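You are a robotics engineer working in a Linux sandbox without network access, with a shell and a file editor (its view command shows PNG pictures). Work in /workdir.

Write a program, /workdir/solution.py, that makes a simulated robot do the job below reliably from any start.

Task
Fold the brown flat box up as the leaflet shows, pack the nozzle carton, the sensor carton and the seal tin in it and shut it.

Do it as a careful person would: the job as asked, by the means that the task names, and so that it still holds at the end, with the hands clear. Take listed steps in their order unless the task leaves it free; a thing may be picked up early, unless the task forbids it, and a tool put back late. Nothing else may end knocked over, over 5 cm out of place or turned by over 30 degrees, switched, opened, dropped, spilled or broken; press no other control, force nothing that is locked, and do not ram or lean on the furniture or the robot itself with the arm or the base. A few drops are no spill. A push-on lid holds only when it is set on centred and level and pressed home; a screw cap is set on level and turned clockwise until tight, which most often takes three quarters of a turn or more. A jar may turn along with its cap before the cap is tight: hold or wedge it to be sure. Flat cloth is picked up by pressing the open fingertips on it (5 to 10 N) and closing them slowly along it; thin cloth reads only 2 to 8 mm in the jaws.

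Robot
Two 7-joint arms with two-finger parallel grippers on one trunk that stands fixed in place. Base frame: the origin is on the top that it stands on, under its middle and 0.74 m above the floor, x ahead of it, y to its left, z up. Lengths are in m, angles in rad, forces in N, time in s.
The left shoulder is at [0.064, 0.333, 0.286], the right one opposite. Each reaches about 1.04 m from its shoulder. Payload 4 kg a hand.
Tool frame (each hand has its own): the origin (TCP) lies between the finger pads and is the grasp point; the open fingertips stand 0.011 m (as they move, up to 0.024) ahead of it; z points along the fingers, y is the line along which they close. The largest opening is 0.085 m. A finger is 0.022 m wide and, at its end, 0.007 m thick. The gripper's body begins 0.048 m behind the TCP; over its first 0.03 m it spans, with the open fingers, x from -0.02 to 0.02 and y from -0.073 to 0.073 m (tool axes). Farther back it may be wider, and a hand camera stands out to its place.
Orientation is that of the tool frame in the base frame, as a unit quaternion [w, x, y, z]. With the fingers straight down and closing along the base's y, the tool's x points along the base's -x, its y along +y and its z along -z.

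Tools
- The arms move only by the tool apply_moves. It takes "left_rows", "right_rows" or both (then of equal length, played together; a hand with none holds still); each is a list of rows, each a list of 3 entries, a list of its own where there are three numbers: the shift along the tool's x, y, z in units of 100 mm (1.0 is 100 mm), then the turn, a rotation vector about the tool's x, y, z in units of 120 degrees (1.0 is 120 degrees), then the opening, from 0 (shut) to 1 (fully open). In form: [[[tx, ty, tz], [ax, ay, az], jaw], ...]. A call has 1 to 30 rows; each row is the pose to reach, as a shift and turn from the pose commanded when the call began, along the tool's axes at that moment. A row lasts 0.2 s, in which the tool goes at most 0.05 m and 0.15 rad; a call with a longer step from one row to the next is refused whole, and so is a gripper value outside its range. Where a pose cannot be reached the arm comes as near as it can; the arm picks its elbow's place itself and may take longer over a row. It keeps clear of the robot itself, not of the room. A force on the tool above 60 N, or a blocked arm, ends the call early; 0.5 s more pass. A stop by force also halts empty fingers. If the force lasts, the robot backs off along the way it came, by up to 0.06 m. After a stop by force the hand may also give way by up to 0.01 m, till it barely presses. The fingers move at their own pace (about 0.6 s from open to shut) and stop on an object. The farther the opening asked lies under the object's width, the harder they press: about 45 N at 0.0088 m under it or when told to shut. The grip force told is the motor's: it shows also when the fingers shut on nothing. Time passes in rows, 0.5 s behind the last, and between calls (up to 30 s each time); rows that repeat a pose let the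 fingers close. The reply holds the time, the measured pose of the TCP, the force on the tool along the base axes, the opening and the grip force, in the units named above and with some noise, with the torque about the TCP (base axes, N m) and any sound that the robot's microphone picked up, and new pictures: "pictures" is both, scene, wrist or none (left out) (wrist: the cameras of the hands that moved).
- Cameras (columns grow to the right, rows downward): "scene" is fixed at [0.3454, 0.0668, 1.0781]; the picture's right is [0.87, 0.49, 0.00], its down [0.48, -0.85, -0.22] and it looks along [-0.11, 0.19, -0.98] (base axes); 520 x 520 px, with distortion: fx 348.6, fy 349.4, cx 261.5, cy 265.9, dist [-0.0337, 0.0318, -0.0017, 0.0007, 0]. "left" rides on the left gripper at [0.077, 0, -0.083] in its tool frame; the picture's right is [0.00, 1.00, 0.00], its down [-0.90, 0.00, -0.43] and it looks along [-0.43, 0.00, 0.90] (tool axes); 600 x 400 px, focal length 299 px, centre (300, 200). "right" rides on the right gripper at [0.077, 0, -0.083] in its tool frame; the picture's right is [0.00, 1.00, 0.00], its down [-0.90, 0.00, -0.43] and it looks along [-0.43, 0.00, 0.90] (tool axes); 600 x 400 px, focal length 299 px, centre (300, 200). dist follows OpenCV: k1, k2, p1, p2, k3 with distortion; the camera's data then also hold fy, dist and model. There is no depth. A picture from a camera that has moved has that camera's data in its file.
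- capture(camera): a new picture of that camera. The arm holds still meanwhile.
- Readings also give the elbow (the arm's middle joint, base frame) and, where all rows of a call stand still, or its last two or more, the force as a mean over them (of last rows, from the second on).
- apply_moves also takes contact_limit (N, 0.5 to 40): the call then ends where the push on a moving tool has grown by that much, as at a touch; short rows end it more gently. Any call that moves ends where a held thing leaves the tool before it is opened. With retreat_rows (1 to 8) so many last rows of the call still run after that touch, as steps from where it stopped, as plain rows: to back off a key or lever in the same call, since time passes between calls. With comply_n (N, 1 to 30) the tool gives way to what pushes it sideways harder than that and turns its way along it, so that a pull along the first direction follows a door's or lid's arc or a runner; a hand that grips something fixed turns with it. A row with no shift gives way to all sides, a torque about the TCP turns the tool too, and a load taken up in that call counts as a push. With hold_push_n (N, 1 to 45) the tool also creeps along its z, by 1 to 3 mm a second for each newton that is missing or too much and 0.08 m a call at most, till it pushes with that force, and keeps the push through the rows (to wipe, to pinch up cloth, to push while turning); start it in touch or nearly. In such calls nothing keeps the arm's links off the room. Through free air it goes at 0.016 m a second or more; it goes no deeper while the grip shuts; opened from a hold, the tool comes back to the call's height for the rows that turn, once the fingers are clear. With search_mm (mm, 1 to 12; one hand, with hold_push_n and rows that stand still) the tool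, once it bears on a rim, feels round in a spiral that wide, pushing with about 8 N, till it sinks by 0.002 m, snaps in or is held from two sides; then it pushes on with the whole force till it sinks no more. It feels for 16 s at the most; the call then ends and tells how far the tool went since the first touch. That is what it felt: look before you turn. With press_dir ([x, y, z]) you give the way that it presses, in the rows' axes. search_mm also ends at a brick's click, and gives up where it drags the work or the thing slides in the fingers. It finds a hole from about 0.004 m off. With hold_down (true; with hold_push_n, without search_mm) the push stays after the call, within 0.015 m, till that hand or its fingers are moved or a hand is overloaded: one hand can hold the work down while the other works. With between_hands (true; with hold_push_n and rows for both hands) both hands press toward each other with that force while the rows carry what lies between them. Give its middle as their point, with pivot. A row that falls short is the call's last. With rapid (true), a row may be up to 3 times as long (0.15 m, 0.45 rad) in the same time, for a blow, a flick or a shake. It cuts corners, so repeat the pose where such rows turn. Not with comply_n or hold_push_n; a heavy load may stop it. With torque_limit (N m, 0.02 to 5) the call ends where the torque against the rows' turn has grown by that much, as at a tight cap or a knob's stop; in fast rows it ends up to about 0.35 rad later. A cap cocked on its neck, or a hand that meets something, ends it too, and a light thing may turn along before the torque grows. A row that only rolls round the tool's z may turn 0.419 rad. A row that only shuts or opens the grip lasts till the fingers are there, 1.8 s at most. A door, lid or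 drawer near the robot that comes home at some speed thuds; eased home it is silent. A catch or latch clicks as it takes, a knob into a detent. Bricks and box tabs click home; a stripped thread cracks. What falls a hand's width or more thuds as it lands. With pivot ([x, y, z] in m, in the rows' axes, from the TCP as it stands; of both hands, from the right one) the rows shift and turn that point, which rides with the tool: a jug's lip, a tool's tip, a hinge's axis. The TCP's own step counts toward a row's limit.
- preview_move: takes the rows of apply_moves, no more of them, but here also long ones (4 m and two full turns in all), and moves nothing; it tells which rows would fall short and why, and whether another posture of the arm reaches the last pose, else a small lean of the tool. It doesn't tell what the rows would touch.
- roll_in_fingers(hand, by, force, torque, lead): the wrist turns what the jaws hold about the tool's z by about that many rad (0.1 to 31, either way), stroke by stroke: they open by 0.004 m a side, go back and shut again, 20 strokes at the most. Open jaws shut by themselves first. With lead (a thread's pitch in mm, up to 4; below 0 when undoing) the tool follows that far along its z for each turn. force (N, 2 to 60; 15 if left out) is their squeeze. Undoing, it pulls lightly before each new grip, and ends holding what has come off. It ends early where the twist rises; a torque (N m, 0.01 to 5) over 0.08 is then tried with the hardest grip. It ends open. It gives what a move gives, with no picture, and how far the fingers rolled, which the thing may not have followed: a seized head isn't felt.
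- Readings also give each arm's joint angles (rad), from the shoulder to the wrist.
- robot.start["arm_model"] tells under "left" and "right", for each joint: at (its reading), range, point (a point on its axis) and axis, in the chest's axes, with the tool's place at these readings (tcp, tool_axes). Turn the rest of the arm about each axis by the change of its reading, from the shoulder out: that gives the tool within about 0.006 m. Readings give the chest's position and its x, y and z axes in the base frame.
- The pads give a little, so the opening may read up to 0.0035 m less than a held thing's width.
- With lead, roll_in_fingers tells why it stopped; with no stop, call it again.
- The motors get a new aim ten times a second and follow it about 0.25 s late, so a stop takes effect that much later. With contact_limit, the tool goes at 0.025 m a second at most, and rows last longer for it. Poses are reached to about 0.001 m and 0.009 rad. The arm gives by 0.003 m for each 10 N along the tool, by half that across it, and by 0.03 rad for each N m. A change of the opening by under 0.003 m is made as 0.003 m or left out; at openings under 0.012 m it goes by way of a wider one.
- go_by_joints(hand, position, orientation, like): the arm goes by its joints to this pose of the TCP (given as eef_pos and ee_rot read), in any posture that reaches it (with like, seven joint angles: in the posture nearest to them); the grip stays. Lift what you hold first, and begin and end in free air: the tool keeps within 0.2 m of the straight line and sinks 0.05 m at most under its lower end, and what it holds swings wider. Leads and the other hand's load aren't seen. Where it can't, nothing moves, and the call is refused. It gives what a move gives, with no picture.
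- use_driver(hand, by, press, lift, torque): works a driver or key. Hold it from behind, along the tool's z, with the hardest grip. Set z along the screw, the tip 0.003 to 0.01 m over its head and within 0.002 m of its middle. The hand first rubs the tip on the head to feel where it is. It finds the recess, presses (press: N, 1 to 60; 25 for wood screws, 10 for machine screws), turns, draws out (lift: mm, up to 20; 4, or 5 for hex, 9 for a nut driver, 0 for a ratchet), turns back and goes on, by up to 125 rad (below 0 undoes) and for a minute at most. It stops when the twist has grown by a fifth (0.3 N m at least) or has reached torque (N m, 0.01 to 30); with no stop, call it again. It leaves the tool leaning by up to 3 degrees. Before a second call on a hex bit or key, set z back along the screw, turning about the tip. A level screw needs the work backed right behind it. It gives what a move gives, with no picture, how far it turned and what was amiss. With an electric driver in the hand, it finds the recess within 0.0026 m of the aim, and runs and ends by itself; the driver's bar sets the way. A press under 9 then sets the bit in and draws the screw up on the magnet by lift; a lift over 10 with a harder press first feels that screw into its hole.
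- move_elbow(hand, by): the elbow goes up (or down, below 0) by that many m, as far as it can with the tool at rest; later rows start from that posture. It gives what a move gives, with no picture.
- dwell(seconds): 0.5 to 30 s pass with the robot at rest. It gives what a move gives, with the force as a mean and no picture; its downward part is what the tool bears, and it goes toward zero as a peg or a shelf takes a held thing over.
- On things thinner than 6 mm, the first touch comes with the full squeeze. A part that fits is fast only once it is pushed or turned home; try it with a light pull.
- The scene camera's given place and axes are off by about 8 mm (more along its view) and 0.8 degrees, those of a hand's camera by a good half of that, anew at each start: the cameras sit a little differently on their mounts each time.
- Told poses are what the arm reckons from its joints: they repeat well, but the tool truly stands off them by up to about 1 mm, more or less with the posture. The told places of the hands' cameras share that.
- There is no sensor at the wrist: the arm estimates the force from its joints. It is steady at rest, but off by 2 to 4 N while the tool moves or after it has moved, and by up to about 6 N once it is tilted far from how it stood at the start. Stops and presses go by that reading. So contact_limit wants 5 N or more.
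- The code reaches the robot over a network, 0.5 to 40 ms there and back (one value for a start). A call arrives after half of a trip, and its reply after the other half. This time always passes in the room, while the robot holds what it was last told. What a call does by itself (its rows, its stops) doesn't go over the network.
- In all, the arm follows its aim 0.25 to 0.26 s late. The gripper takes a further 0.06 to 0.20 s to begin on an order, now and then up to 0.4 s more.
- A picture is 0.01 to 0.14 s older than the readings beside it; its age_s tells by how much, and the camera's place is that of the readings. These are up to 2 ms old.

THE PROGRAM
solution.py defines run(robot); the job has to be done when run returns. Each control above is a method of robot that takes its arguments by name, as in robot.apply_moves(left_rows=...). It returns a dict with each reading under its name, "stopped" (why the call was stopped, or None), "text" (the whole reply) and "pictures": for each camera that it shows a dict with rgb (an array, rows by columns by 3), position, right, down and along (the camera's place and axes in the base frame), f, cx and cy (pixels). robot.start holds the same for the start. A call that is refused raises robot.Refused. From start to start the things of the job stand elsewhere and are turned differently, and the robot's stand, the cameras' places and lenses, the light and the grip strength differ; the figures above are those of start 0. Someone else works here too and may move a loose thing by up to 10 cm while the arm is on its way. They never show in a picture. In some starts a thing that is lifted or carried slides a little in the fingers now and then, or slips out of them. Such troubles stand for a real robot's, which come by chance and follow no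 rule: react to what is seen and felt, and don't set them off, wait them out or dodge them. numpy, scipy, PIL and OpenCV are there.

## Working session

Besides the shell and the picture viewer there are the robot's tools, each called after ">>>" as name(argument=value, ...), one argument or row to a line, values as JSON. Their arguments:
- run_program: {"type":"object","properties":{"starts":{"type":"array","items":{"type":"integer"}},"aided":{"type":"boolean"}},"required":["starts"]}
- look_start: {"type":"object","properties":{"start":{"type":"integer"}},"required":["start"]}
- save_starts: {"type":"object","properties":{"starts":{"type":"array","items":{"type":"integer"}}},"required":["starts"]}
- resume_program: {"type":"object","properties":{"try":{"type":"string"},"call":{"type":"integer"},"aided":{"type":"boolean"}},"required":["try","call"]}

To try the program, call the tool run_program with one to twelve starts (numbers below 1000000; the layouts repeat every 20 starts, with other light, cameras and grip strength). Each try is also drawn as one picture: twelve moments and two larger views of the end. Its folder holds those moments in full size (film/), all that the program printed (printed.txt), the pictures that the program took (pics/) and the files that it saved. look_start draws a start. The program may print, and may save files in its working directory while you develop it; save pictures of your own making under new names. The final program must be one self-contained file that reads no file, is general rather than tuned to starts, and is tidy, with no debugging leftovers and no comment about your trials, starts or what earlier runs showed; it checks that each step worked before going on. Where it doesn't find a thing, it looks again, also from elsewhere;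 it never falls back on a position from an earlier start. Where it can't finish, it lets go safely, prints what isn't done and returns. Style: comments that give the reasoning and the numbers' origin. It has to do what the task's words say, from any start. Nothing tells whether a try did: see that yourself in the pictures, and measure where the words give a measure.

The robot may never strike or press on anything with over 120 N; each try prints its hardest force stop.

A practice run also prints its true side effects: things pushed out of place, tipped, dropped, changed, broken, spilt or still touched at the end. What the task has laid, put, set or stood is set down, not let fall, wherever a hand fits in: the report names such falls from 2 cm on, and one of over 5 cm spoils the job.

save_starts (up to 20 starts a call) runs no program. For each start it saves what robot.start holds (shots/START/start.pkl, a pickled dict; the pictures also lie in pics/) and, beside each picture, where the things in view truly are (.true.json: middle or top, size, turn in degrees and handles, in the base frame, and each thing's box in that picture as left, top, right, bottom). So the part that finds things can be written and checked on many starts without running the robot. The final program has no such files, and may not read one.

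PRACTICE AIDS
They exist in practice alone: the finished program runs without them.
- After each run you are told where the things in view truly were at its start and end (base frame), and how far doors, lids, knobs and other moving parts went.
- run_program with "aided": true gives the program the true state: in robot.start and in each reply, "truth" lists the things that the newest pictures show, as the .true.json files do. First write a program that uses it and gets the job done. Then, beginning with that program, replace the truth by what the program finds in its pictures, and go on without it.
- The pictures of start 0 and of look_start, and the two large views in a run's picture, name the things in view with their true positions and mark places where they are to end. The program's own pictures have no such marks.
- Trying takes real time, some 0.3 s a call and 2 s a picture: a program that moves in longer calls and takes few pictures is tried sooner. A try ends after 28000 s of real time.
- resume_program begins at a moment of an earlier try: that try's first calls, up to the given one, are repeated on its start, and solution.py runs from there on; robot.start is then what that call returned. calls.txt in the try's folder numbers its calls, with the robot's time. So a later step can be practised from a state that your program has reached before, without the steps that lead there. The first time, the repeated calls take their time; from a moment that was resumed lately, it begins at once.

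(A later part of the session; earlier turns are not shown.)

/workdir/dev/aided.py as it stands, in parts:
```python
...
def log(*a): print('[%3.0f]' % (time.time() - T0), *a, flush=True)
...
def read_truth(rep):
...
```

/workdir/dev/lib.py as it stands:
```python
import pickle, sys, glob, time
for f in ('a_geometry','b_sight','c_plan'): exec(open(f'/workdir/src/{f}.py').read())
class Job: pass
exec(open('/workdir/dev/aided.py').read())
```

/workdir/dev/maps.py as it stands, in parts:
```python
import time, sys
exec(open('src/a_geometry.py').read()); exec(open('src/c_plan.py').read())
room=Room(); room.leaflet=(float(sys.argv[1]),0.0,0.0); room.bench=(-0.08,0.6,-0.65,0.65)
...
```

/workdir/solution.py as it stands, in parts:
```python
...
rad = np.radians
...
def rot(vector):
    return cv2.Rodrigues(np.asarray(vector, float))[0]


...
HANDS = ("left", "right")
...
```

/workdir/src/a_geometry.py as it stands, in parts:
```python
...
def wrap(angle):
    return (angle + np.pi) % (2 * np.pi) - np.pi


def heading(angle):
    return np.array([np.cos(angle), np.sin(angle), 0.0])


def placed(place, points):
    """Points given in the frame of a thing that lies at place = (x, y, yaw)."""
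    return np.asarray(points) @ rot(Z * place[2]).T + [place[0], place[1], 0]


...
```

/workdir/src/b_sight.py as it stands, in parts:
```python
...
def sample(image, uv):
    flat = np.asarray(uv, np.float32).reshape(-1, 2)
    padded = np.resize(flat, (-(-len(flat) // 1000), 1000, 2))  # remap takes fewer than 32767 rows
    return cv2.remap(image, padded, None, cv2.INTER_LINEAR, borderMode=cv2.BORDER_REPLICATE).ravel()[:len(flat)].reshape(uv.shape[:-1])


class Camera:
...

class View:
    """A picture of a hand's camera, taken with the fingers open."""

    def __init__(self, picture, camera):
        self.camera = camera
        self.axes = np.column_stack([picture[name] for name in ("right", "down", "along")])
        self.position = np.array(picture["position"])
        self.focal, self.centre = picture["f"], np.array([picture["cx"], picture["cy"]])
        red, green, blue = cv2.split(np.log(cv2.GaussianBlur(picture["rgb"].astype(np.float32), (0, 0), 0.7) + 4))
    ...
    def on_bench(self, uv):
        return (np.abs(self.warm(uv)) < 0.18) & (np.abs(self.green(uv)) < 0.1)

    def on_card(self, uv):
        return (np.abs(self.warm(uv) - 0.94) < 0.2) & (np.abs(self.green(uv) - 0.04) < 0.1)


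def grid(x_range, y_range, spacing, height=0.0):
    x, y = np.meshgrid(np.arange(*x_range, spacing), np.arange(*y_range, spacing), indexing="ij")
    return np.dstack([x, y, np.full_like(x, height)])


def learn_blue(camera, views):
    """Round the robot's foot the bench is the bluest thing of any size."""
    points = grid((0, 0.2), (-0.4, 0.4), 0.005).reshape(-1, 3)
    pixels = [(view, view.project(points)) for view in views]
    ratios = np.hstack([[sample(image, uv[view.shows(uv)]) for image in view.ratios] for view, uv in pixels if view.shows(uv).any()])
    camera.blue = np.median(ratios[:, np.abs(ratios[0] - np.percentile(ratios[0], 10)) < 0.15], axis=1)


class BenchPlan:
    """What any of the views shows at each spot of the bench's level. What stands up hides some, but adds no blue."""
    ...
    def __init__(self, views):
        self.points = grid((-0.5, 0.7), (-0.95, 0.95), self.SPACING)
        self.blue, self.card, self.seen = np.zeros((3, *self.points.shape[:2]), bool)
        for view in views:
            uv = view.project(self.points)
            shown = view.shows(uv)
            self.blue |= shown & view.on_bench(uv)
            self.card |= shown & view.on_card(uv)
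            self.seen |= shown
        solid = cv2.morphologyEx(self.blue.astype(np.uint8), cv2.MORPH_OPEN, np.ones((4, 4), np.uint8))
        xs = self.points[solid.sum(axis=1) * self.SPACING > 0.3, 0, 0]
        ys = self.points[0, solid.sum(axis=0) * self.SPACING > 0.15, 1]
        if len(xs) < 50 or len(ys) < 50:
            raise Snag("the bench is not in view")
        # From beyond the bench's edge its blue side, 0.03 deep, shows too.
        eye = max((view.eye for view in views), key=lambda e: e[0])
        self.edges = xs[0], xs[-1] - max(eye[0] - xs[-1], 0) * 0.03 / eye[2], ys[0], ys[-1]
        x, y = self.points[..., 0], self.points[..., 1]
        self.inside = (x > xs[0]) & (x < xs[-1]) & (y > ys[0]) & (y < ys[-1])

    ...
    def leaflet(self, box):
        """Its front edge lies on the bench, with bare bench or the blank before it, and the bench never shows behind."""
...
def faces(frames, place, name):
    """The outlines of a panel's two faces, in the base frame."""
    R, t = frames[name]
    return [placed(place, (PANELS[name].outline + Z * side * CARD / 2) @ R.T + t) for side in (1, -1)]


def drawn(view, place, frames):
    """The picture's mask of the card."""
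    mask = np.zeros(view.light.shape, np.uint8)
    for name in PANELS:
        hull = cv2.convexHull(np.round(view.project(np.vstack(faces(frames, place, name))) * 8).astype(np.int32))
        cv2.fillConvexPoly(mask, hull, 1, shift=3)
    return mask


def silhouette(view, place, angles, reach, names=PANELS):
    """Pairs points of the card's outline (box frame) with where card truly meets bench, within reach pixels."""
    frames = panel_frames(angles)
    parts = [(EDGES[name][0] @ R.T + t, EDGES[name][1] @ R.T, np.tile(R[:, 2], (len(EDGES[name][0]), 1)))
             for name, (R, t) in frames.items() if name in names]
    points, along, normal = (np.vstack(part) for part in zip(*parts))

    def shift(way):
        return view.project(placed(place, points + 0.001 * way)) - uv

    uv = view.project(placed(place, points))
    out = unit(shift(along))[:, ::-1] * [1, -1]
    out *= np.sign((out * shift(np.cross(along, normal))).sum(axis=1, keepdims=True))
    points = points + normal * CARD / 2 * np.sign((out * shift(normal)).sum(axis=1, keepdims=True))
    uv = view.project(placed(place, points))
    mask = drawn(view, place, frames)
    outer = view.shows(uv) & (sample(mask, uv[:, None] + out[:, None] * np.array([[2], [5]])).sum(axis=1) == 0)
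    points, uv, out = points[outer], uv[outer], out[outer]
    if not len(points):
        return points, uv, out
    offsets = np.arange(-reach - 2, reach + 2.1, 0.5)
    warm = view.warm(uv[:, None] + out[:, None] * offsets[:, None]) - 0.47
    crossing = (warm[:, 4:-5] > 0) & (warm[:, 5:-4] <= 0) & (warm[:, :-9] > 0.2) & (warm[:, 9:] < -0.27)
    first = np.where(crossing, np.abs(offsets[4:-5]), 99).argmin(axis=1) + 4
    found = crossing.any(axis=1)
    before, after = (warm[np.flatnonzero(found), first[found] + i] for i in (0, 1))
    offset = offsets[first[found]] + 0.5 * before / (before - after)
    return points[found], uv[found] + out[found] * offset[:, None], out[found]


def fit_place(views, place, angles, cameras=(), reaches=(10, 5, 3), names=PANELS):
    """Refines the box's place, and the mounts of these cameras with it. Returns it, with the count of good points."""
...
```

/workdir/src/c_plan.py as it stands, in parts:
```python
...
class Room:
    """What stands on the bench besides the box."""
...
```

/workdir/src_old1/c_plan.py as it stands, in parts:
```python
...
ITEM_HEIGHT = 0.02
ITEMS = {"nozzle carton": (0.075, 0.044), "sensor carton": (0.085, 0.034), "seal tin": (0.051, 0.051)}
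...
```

```bash
cd /workdir; python3 - <<'EOF'
s=open('src/b_sight.py').read()
a=s.index('class View:'); b=s.index('def grid(')
s=s[:a]+'''def ring(x, y, z, radius):
    return np.array([x, y, z]) + radius * np.array([heading(a) for a in rad(range(0, 360, 15))])


ROBOT_PARTS = [np.vstack([ring(0.06, y, 0, 0.05), ring(0.06, y, 0.2, 0.056), ring(0.06, y, 0.33, 0.07)]) for y in (0.33, -0.33)]
ROBOT_PARTS += [np.vstack([ring(0, 0, 0, 0.05), ring(0.02, 0, 0.085, 0.04), ring(-0.06, 0, 0.06, 0.03)]),
                np.vstack([ring(0.02, 0, 0.08, 0.022), ring(-0.06, 0, 0.38, 0.022)])]


class View:
    """A picture of a hand's camera, taken with the fingers open."""

    def __init__(self, picture, camera):
        self.camera = camera
        self.axes = np.column_stack([picture[name] for name in ("right", "down", "along")])
        self.position = np.array(picture["position"])
        self.focal, self.centre = picture["f"], np.array([picture["cx"], picture["cy"]])
        red, green, blue = cv2.split(np.log(cv2.GaussianBlur(picture["rgb"].astype(np.float32), (0, 0), 0.7) + 4))
        self.ratios, self.light = (red - blue, green - (red + blue) / 2), (red + green + blue) / 3
        self.clear = np.zeros(self.light.shape, np.uint8)
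        self.clear[3:245, 3:-3] = self.clear[245:385, 200:400] = 1  # the fingers fill the lower corners
        for part in ROBOT_PARTS:
            self.fill(self.clear, part, 0)

    @property
    def eye(self):
        return self.position + self.axes @ self.camera.mount[3:]

    def project(self, points):
        local = (points - self.eye) @ (self.axes @ rot(self.camera.mount[:3]))
        return self.centre + self.focal * local[..., :2] / np.maximum(local[..., 2:], 0.01)

    def on_level(self, uv, height):
        ray = self.axes @ rot(self.camera.mount[:3]) @ [*(uv - self.centre) / self.focal, 1]
        return self.eye + ray * (height - self.eye[2]) / min(ray[2], -0.01)

    def fill(self, image, points, value):
        """Paints the convex body with these corners."""
        cv2.fillConvexPoly(image, cv2.convexHull(np.round(self.project(points) * 8).astype(np.int32)), value, shift=3)

    def shows(self, uv):
        return sample(self.clear, uv) > 0

    @property
    def warm(self):
        return self.ratios[0] - np.float32(self.camera.blue[0])

    @property
    def green(self):
        return self.ratios[1] - np.float32(self.camera.blue[1])

    @property
    def bench(self):
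        return (np.abs(self.warm) < 0.16) & (np.abs(self.green) < 0.1)

    @property
    def card(self):
        return (np.abs(self.warm - 0.92) < 0.22) & (np.abs(self.green - 0.04) < 0.1)


'''+s[b:]
s=s.replace('''    flat = np.asarray(uv, np.float32).reshape(-1, 2)
''','''    image = image.astype(np.uint8) if image.dtype == bool else image
    flat = np.asarray(uv, np.float32).reshape(-1, 2)
''')
s=s.replace("shown & view.on_bench(uv)","shown & (sample(view.bench, uv) > 0)").replace("shown & view.on_card(uv)","shown & (sample(view.card, uv) > 0)")
s=s.replace("view.warm(uv[:, None] + out[:, None] * offsets[:, None])","sample(view.warm, uv[:, None] + out[:, None] * offsets[:, None])")
s=s.replace('''        hull = cv2.convexHull(np.round(view.project(np.vstack(faces(frames, place, name))) * 8).astype(np.int32))
        cv2.fillConvexPoly(mask, hull, 1, shift=3)
''','''        view.fill(mask, np.vstack(faces(frames, place, name)), 1)
''')
s+='''

def item_corners(name):
    length, width = ITEMS[name]
    outline = ring(0, 0, 0, width / 2) if name == "seal tin" else np.array(list(product((-1, 1), (-1, 1), [0]))) * [length, width, 0] / 2
    return np.vstack([outline, outline + Z * ITEM_HEIGHT])


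def item_colours(view):
    """Where each item's own colour shows, and where anything but bench or card does."""
    warm, green, bench = view.warm, view.green, view.bench
    weight = cv2.blur(bench.astype(np.float32), (81, 81))
    bright = (weight > 0.05) & (view.light - cv2.blur(view.light * bench, (81, 81)) / np.maximum(weight, 0.05) > 0.22)
    # Glare can wash the nozzle carton's deep blue out; it is then far brighter than the bench.
    own = {"seal tin": green > 0.25, "sensor carton": (green < -0.1) & (warm > 0.5),
           "nozzle carton": (np.abs(green) < 0.2) & ((warm < -0.22) | (bright & (warm < 0.3)))}
    return own, ~view.card & (~bench | bright)


def sightings(view, name, room, floor=0.0):
    """The places at which this view may show the item, each with a score up to 1 for how well its outline fits."""
    own, foreign = item_colours(view)
    others = np.any([own[other] for other in ITEMS if other not in (name, "nozzle carton")], axis=0)
    field = np.where(foreign & ~others, 1, -1).astype(np.float32) * view.clear
    seeds = cv2.morphologyEx(own[name] * view.clear, cv2.MORPH_CLOSE, np.ones((5, 5), np.uint8))
    _, _, stats, middles = cv2.connectedComponentsWithStats(cv2.morphologyEx(seeds, cv2.MORPH_OPEN, np.ones((3, 3), np.uint8)))
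    level, found = floor + ITEM_HEIGHT / 2, []
    for area, middle in zip(stats[1:, 4], middles[1:]):
        seed = view.on_level(middle, level)
        if not 1e-4 < area * (np.linalg.norm(seed - view.eye) / view.focal) ** 2 < 8e-3 or room.on_bench(seed) < 0:
            continue
        patch = grid((-0.09, 0.0905), (-0.09, 0.0905), 0.001) + seed
        image = sample(field, view.project(patch))
        slant = (seed - view.eye) / (seed - view.eye)[2]
        best = -1, None
        for yaw in rad(range(0, 1 if name == "seal tin" else 180, 3)):
            corners = placed((0, 0, yaw), item_corners(name))
            corners = corners - slant * (corners[:, 2:] - ITEM_HEIGHT / 2)
            body = np.zeros((121, 121), np.uint8)
            cv2.fillConvexPoly(body, cv2.convexHull(np.round(corners[:, 1::-1] * 8000 + 480).astype(np.int32)), 1, shift=3)
            rim = cv2.dilate(body, np.ones((11, 11), np.uint8)) - body
            score = cv2.matchTemplate(image, (0.6 * body / body.sum() - 0.4 * rim / rim.sum()).astype(np.float32), cv2.TM_CCORR)
            if score.max() > best[0]:
                i, j = np.unravel_index(score.argmax(), score.shape)
                best = float(score.max()), np.array([*patch[i + 60, j + 60, :2], yaw])
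        found.append(best)
    return found
'''
open('src/b_sight.py','w').write(s)
s=open('src/c_plan.py').read()
EOF
cat > dev/titems.py <<'EOF'
exec(open('/workdir/dev/lib.py').read())
for d in sorted(glob.glob('runs/053_*')):
    sh=pickle.load(open(d+'/shots.pkl','rb'))
    T=[t for s in sh for t in s[3]]
    place,_,items,leaf=read_truth({'truth':T})
    cams={h:Camera() for h in HANDS}; t=time.time()
    V=[View(s[2],cams[s[1]]) for s in sh if s[0][0]=='V']; C=[View(s[2],cams[s[1]]) for s in sh if s[0][0]=='C']
    for h in HANDS: learn_blue(cams[h],[v for v in V if v.camera is cams[h]])
    p1,n=fit_place(V+C,place,{},list(cams.values()),(12,8,4,3))
    P=BenchPlan(V); room=Room(); room.bench=P.edges; room.leaflet,sc=P.leaflet(p1)
    for v in V+C: v.fill(v.clear, placed(room.leaflet,np.array([[x,y,z] for x,z in ((0,0),(0.193,0),(0.138,0.265)) for y in (-.215,.215)])),0)
    for name in ITEMS:
        t=time.time(); S=sorted([f for v in V+C for f in sightings(v,name,room)],key=lambda f:-f[0])
        def e(p):
            q=items[name]; dd=np.hypot(*(p-q)[:2])*1000
            return '%.0f/%.0f'%(dd,np.degrees(wrap(2*(p[2]-q[2]))/2)*(name!='seal tin')) if dd<30 else 'FALSE'
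        print(d[-7:],name[:4],' '.join('%.2f:%s'%(s,e(p)) for s,p in S[:12]),'%.1fs'%(time.time()-t))
EOF
python3 dev/titems.py
```

```text
_start0 nozz 0.88:2/0 0.86:5/0 0.85:3/0 0.84:3/0 0.62:5/-3 0.31:FALSE 0.26:FALSE 0.19:FALSE 0.12:FALSE 0.03:FALSE 1.1s
_start0 sens 0.73:6/-2 0.72:3/-2 0.69:2/1 0.65:2/-2 0.62:7/7 0.57:6/-2 0.7s
_start0 seal 0.88:1/0 0.87:4/0 0.86:2/0 0.85:3/0 0.85:1/0 0.62:3/0 0.15:1/0 0.1s
start10 nozz 0.90:3/0 0.88:2/0 0.87:1/0 0.86:1/0 0.85:2/0 0.78:1/0 0.55:FALSE 0.16:FALSE 0.16:FALSE 0.13:FALSE 0.12:FALSE 0.11:FALSE 1.3s
start10 sens 0.76:2/-4 0.69:1/5 0.67:2/2 0.64:4/-1 0.63:2/5 0.59:6/5 0.27:13/-16 1.0s
start10 seal 0.88:1/0 0.87:1/0 0.85:1/0 0.82:0/0 0.80:1/0 0.14:2/0 0.1s
start11 nozz 0.87:1/0 0.84:1/0 0.77:1/3 0.72:4/0 0.23:FALSE 0.11:FALSE 0.07:FALSE 0.01:FALSE 1.0s
start11 sens 0.69:4/1 0.60:7/-5 0.30:13/-14 0.4s
start11 seal 0.85:1/-0 0.85:2/-0 0.85:1/-0 0.83:1/-0 0.73:3/-0 0.59:2/-0 0.1s
start12 nozz 0.83:3/0 0.82:6/0 0.64:2/0 0.61:2/3 0.58:5/3 0.57:12/0 0.54:FALSE 0.49:FALSE 0.47:FALSE 0.46:FALSE 0.44:FALSE 0.43:FALSE 3.7s
start12 sens 0.85:0/2 0.84:2/2 0.81:3/-1 0.81:1/2 0.77:3/2 0.74:2/-1 0.31:4/-4 0.9s
start12 seal 0.89:3/-0 0.89:2/-0 0.89:2/-0 0.86:4/-0 0.81:6/-0 0.75:3/-0 0.69:3/-0 0.46:3/-0 0.1s
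start13 nozz 0.90:3/0 0.87:3/0 0.81:3/0 0.79:4/0 0.77:4/0 0.61:3/3 0.33:FALSE 0.32:FALSE 0.21:2/0 0.13:FALSE 0.12:FALSE 0.03:FALSE 1.4s
start13 sens 0.77:3/0 0.73:2/0 0.66:3/-3 0.65:0/3 0.54:2/0 0.24:14/-18 0.7s
start13 seal 0.90:2/-0 0.88:2/-0 0.85:2/-0 0.82:2/-0 0.77:2/-0 0.58:2/-0 0.52:3/-0 0.1s
start16 nozz 0.79:1/-2 0.75:6/7 0.72:4/-2 0.72:4/-2 0.68:3/-2 0.66:4/-2 0.61:6/-8 0.49:8/7 0.48:FALSE 0.44:FALSE 0.41:FALSE 0.40:FALSE 1.9s
start16 sens 0.78:2/-4 0.73:2/2 0.71:3/-1 0.71:2/-1 0.70:2/2 0.55:2/-1 0.55:1/-1 0.17:FALSE 0.9s
start16 seal 0.91:1/-0 0.87:3/-0 0.84:3/-0 0.84:3/-0 0.80:4/-0 0.74:4/-0 0.66:3/-0 0.1s
_start3 nozz 0.80:3/0 0.80:3/0 0.79:4/0 0.79:2/0 0.78:4/0 0.75:3/0 0.68:4/0 0.64:0/3 0.49:FALSE 0.48:FALSE 0.47:12/-18 0.47:FALSE 3.3s
_start3 sens 0.74:3/-2 0.66:3/7 0.65:2/4 0.56:6/10 0.6s
_start3 seal 0.91:2/-0 0.89:1/-0 0.88:1/-0 0.86:1/-0 0.83:3/-0 0.82:3/-0 0.80:2/-0 0.1s
_start5 nozz 0.89:2/1 0.88:2/1 0.85:1/1 0.82:1/1 0.79:1/-2 0.71:1/-2 0.44:FALSE 0.44:FALSE 0.43:FALSE 0.43:FALSE 0.42:FALSE 0.40:FALSE 2.2s
_start5 sens 0.85:2/-1 0.83:1/-1 0.81:1/-1 0.80:2/-1 0.77:2/-1 0.76:0/2 0.7s
_start5 seal 0.89:0/-0 0.89:2/-0 0.88:0/-0 0.85:1/-0 0.1s
_start7 nozz 0.83:4/1 0.81:5/1 0.80:3/1 0.79:4/1 0.77:3/1 0.77:3/1 0.74:2/-2 0.58:5/4 0.53:2/10 0.50:FALSE 0.49:2/1 0.49:FALSE 4.4s
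_start7 sens 0.65:4/-5 0.65:1/-5 0.63:4/-2 0.63:3/4 0.62:3/1 0.60:6/1 0.57:7/-5 0.54:7/-5 0.9s
_start7 seal 0.88:2/0 0.88:4/0 0.80:7/0 0.71:1/0 0.52:4/0 0.31:4/0 0.1s
```

```bash
cd /workdir; python3 - <<'EOF'
s=open('src/b_sight.py').read()
s=s.replace('''    return own, ~view.card & (~bench | bright)
''','''    print_ = cv2.dilate(own["sensor carton"].astype(np.uint8), np.ones((3, 3), np.uint8)) > 0  # red on white blurs to brown
    return own, print_ | (~view.card & (~bench | bright))
''')
s=s.replace('''        found.append(best)
''','''        if sample(others, view.project(placed(best[1], grid((-0.02, 0.02), (-0.018, 0.018), 0.002, floor + ITEM_HEIGHT)))).mean() < 0.05:
            found.append(best)
''')
s=s.replace('''    return own, print_''','''    return own, print_''').replace('''    print_ = cv2.dilate(own["sensor carton"].astype(np.uint8), np.ones((3, 3), np.uint8)) > 0  # red on white blurs to brown''','''    print_ = cv2.morphologyEx(own["sensor carton"].astype(np.uint8), cv2.MORPH_CLOSE, np.ones((7, 7), np.uint8)) > 0''')
s=s.replace("(np.abs(self.warm - 0.92) < 0.22) & (np.abs(self.green - 0.04) < 0.1)","(np.abs(self.warm - 0.92) < 0.22) & (np.abs(self.green - 0.04) < 0.06)")
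open('src/b_sight.py','w').write(s)
EOF
python3 dev/titems.py | grep -v seal | cut -c1-150
```

```text
_start0 nozz 0.88:2/0 0.86:5/0 0.85:3/0 0.84:3/0 0.62:5/-3 0.31:FALSE 0.26:FALSE 0.19:FALSE 0.12:FALSE 0.03:FALSE 1.2s
_start0 sens 0.73:6/-2 0.73:3/-2 0.69:2/1 0.65:2/-2 0.62:7/7 0.57:6/-2 0.8s
start10 nozz 0.90:3/0 0.88:2/0 0.87:1/0 0.86:1/0 0.85:2/0 0.78:1/0 0.55:FALSE 0.16:FALSE 0.16:FALSE 0.13:FALSE 0.12:FALSE 0.11:FALSE 1.6s
start10 sens 0.76:2/-4 0.69:1/5 0.67:2/2 0.64:4/-1 0.63:2/5 0.59:6/5 0.27:13/-16 0.9s
start11 nozz 0.87:1/0 0.84:1/0 0.77:1/3 0.72:4/0 0.23:FALSE 0.11:FALSE 0.07:FALSE 0.01:FALSE 1.1s
start11 sens 0.70:4/1 0.62:7/-5 0.30:13/-14 0.5s
start12 nozz 0.83:3/0 0.82:6/0 0.64:2/0 0.61:2/3 0.58:5/3 0.57:12/0 0.54:FALSE 0.49:FALSE 0.47:FALSE 0.46:FALSE 0.44:FALSE 0.43:FALSE 3.5s
start12 sens 0.85:0/2 0.84:2/2 0.81:3/-1 0.81:1/2 0.77:3/2 0.74:2/-1 0.31:4/-4 0.7s
start13 nozz 0.90:3/0 0.87:3/0 0.81:3/0 0.79:4/0 0.77:4/0 0.61:3/3 0.33:FALSE 0.32:FALSE 0.21:2/0 0.13:FALSE 0.12:FALSE 0.03:FALSE 1.1s
start13 sens 0.77:3/0 0.74:2/0 0.66:0/3 0.66:3/-3 0.54:2/0 0.25:14/-18 0.6s
start16 nozz 0.79:1/-2 0.75:6/7 0.72:4/-2 0.72:4/-2 0.68:3/-2 0.66:4/-2 0.61:6/-8 0.49:8/7 0.48:FALSE 0.44:FALSE 0.41:FALSE 0.40:FALSE 1.7s
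start16 sens 0.78:2/-4 0.73:2/2 0.71:3/-1 0.71:2/-1 0.70:2/2 0.55:2/-1 0.55:1/-1 0.17:FALSE 1.1s
_start3 nozz 0.80:3/0 0.80:3/0 0.79:4/0 0.79:2/0 0.78:4/0 0.75:3/0 0.68:4/0 0.64:0/3 0.49:FALSE 0.48:FALSE 0.47:12/-18 0.47:FALSE 3.7s
_start3 sens 0.74:3/-2 0.66:3/7 0.65:2/4 0.56:6/10 0.6s
_start5 nozz 0.89:2/1 0.88:2/1 0.85:1/1 0.82:1/1 0.79:1/-2 0.71:1/-2 0.44:FALSE 0.44:FALSE 0.43:FALSE 0.43:FALSE 0.42:FALSE 0.40:FALSE 2.4s
_start5 sens 0.85:2/-1 0.83:1/-1 0.81:1/-1 0.80:2/-1 0.77:2/-1 0.76:0/2 0.8s
_start7 nozz 0.83:4/1 0.81:5/1 0.80:3/1 0.79:4/1 0.77:3/1 0.77:3/1 0.74:2/-2 0.58:5/4 0.53:2/10 0.50:FALSE 0.49:2/1 0.49:FALSE 4.2s
_start7 sens 0.65:4/-5 0.65:1/-5 0.63:4/-2 0.63:3/4 0.62:3/1 0.60:6/1 0.57:7/-5 0.54:7/-5 1.0s
```

```bash
cd /workdir; cat > /tmp/dbg.py <<'EOF'
exec(open('/workdir/dev/lib.py').read())
tiles=[]
for d,name,want in (('runs/053_start7','sensor carton',1),('runs/053_start11','sensor carton',1),('runs/053_start10','nozzle carton',0),('runs/053_start12','nozzle carton',0),('runs/053_start7','nozzle carton',0),('runs/053_start16','nozzle carton',1)):
    sh=pickle.load(open(d+'/shots.pkl','rb'))
    place,_,items,leaf=read_truth({'truth':[t for s in sh for t in s[3]]})
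    cams={h:Camera() for h in HANDS}
    sh=[s for s in sh if s[0][0] in 'VC']; V=[View(s[2],cams[s[1]]) for s in sh]
    for h in HANDS: learn_blue(cams[h],[v for v in V if v.camera is cams[h]])
    fit_place(V,place,{},list(cams.values()),(12,8,4,3))
    P=BenchPlan(V); room=Room(); room.bench=P.edges; room.leaflet,sc=P.leaflet(place)
    for v in V: v.fill(v.clear, placed(room.leaflet,np.array([[x,y,z] for x,z in ((0,0),(0.193,0),(0.138,0.265)) for y in (-.215,.215)])),0)
    S=sorted([(f[0],i,f[1]) for i,v in enumerate(V) for f in sightings(v,name,room) if (np.hypot(*(f[1]-items[name])[:2])<0.03)==want],key=lambda f:-f[0])
    s,i,p=S[0]; v=V[i]; own,fo=item_colours(v); uv=v.project(placed(p,item_corners(name))); c=uv.mean(0).astype(int)
    ims=[sh[i][2]['rgb'][...,::-1].copy(),np.dstack([fo*255,own[name]*255,v.clear*100]).astype(np.uint8)]
    col=[]
    for im in ims:
        im=cv2.resize(cv2.getRectSubPix(im,(100,100),(float(c[0]),float(c[1]))),None,fx=3,fy=3,interpolation=cv2.INTER_NEAREST)
        cv2.polylines(im,[cv2.convexHull(((uv-c+50)*3).astype(np.int32))],True,(0,255,255)); col.append(im)
    tiles.append(np.vstack(col)); print(p,s)
cv2.imwrite('/tmp/s.png',np.hstack(tiles))
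EOF
python3 /tmp/dbg.py
```

```text
[ 0.1431 -0.6281  3.0369] 0.6542619466781616
[-0.0169  0.6516  2.7751] 0.701961874961853
[-0.201  -0.0287  2.9322] 0.5433025360107422
[0.1007 0.4198 0.    ] 0.5283716917037964
[-0.0893 -0.0996  0.2618] 0.5081706047058105
[0.2515 0.2283 1.5184] 0.791610062122345
```

View /tmp/s.png

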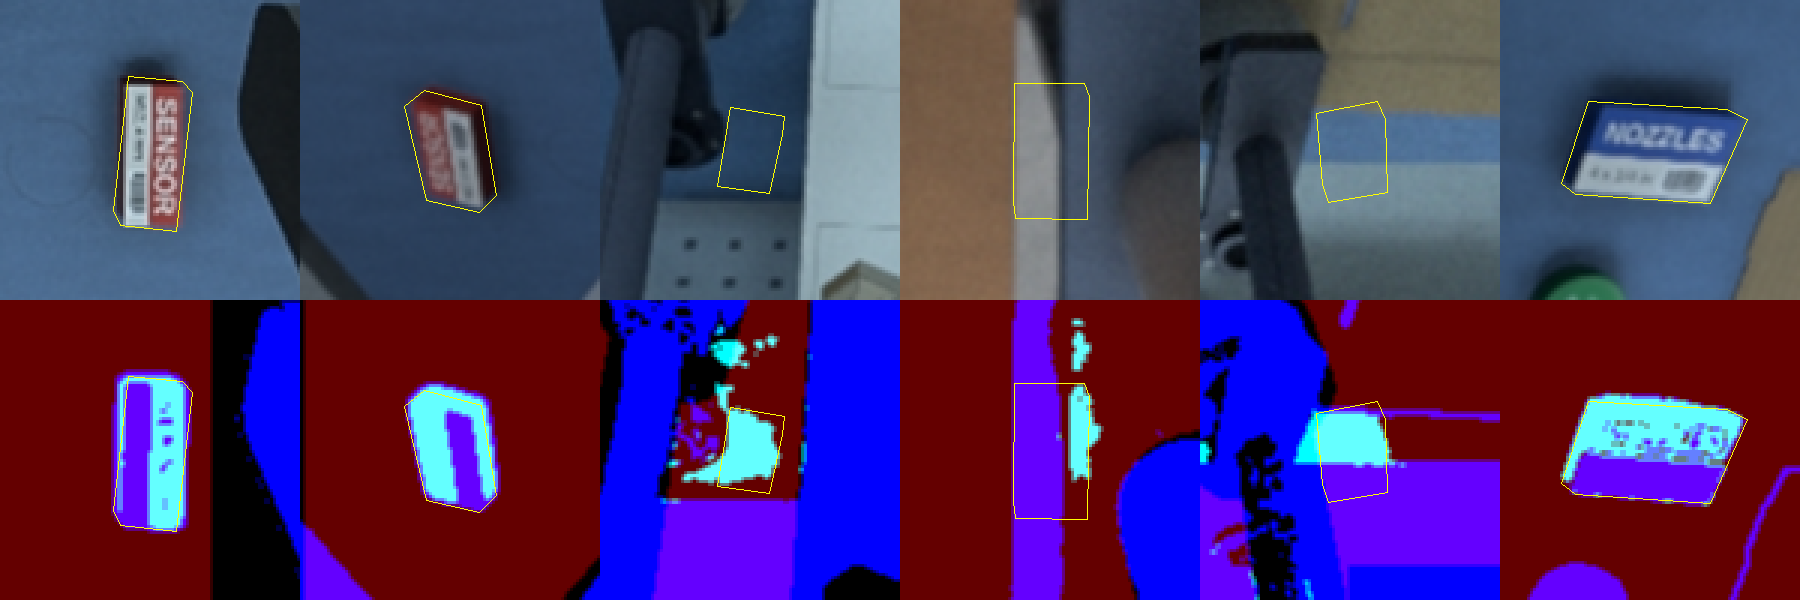

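```bash
cd /workdir; python3 - <<'EOF'
import json,glob
for n in range(20):
    S={}
    for f in glob.glob(f'shots/{n}/pics/*.true.json'):
        for t in json.load(open(f))['things']:
            if 'size' in t: S[t['name']]=t['size']
    print(n,{k[:6]+k[-3:]:v for k,v in sorted(S.items())})
EOF
```

```text
0 {'brown box': [0.173, 0.163, 0.003], 'brown ide': [0.146, 0.126], 'nozzleton': [0.075, 0.044, 0.02], 'seal ttin': [0.051, 0.051, 0.02], 'sensorton': [0.085, 0.034, 0.02]}
1 {'brown box': [0.173, 0.163, 0.003], 'brown ide': [0.146, 0.126], 'leaflelet': [0.42, 0.193, 0.265], 'nozzleton': [0.075, 0.044, 0.02], 'seal ttin': [0.051, 0.051, 0.02], 'sensorton': [0.085, 0.034, 0.02]}
2 {'brown box': [0.173, 0.163, 0.003], 'brown ide': [0.146, 0.126], 'nozzleton': [0.075, 0.044, 0.02], 'seal ttin': [0.051, 0.051, 0.02]}
3 {'brown box': [0.173, 0.163, 0.003], 'brown ide': [0.146, 0.126], 'leaflelet': [0.42, 0.193, 0.265], 'nozzleton': [0.075, 0.044, 0.02], 'seal ttin': [0.051, 0.051, 0.02], 'sensorton': [0.085, 0.034, 0.02]}
4 {'brown box': [0.173, 0.163, 0.003], 'brown ide': [0.146, 0.126], 'leaflelet': [0.42, 0.193, 0.265], 'nozzleton': [0.075, 0.044, 0.02], 'seal ttin': [0.051, 0.051, 0.02], 'sensorton': [0.085, 0.034, 0.02]}
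5 {'brown box': [0.173, 0.163, 0.003], 'brown ide': [0.146, 0.126], 'leaflelet': [0.42, 0.193, 0.265], 'nozzleton': [0.075, 0.044, 0.02], 'sensorton': [0.085, 0.034, 0.02]}
6 {'brown box': [0.173, 0.163, 0.003], 'brown ide': [0.146, 0.126], 'leaflelet': [0.42, 0.193, 0.265], 'nozzleton': [0.075, 0.044, 0.02], 'seal ttin': [0.051, 0.051, 0.02], 'sensorton': [0.085, 0.034, 0.02]}
7 {'brown box': [0.173, 0.163, 0.003], 'brown ide': [0.146, 0.126], 'leaflelet': [0.42, 0.193, 0.265], 'nozzleton': [0.075, 0.044, 0.02], 'seal ttin': [0.051, 0.051, 0.02], 'sensorton': [0.085, 0.034, 0.02]}
8 {'brown box': [0.173, 0.163, 0.003], 'brown ide': [0.146, 0.126], 'leaflelet': [0.42, 0.193, 0.265], 'nozzleton': [0.075, 0.044, 0.02], 'seal ttin': [0.051, 0.051, 0.02], 'sensorton': [0.085, 0.034, 0.02]}
9 {'brown box': [0.173, 0.163, 0.003], 'brown ide': [0.146, 0.126], 'leaflelet': [0.42, 0.193, 0.265], 'nozzleton': [0.075, 0.044, 0.02], 'seal ttin': [0.051, 0.051, 0.02], 'sensorton': [0.085, 0.034, 0.02]}
10 {'brown box': [0.173, 0.163, 0.003], 'brown ide': [0.146, 0.126], 'nozzleton': [0.075, 0.044, 0.02], 'seal ttin': [0.051, 0.051, 0.02], 'sensorton': [0.085, 0.034, 0.02]}
11 {'brown box': [0.173, 0.163, 0.003], 'brown ide': [0.146, 0.126], 'nozzleton': [0.075, 0.044, 0.02], 'seal ttin': [0.051, 0.051, 0.02], 'sensorton': [0.085, 0.034, 0.02]}
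12 {'brown box': [0.173, 0.163, 0.003], 'brown ide': [0.146, 0.126], 'leaflelet': [0.42, 0.193, 0.265], 'sensorton': [0.085, 0.034, 0.02]}
13 {'brown box': [0.173, 0.163, 0.003], 'brown ide': [0.146, 0.126], 'nozzleton': [0.075, 0.044, 0.02], 'seal ttin': [0.051, 0.051, 0.02], 'sensorton': [0.085, 0.034, 0.02]}
14 {'brown box': [0.173, 0.163, 0.003], 'brown ide': [0.146, 0.126], 'leaflelet': [0.42, 0.193, 0.265], 'nozzleton': [0.075, 0.044, 0.02], 'seal ttin': [0.051, 0.051, 0.02], 'sensorton': [0.085, 0.034, 0.02]}
15 {'brown box': [0.173, 0.163, 0.003], 'brown ide': [0.146, 0.126], 'nozzleton': [0.075, 0.044, 0.02], 'seal ttin': [0.051, 0.051, 0.02], 'sensorton': [0.085, 0.034, 0.02]}
16 {'brown box': [0.173, 0.163, 0.003], 'brown ide': [0.146, 0.126], 'leaflelet': [0.42, 0.193, 0.265], 'nozzleton': [0.075, 0.044, 0.02], 'seal ttin': [0.051, 0.051, 0.02], 'sensorton': [0.085, 0.034, 0.02]}
17 {'brown box': [0.173, 0.163, 0.003], 'brown ide': [0.146, 0.126], 'leaflelet': [0.42, 0.193, 0.265], 'nozzleton': [0.075, 0.044, 0.02], 'seal ttin': [0.051, 0.051, 0.02], 'sensorton': [0.085, 0.034, 0.02]}
18 {'brown box': [0.173, 0.163, 0.003], 'brown ide': [0.146, 0.126], 'leaflelet': [0.42, 0.193, 0.265], 'nozzleton': [0.075, 0.044, 0.02], 'seal ttin': [0.051, 0.051, 0.02], 'sensorton': [0.085, 0.034, 0.02]}
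19 {'brown box': [0.173, 0.163, 0.003], 'brown ide': [0.146, 0.126], 'leaflelet': [0.42, 0.193, 0.265], 'nozzleton': [0.075, 0.044, 0.02], 'seal ttin': [0.051, 0.051, 0.02], 'sensorton': [0.085, 0.034, 0.02]}
```

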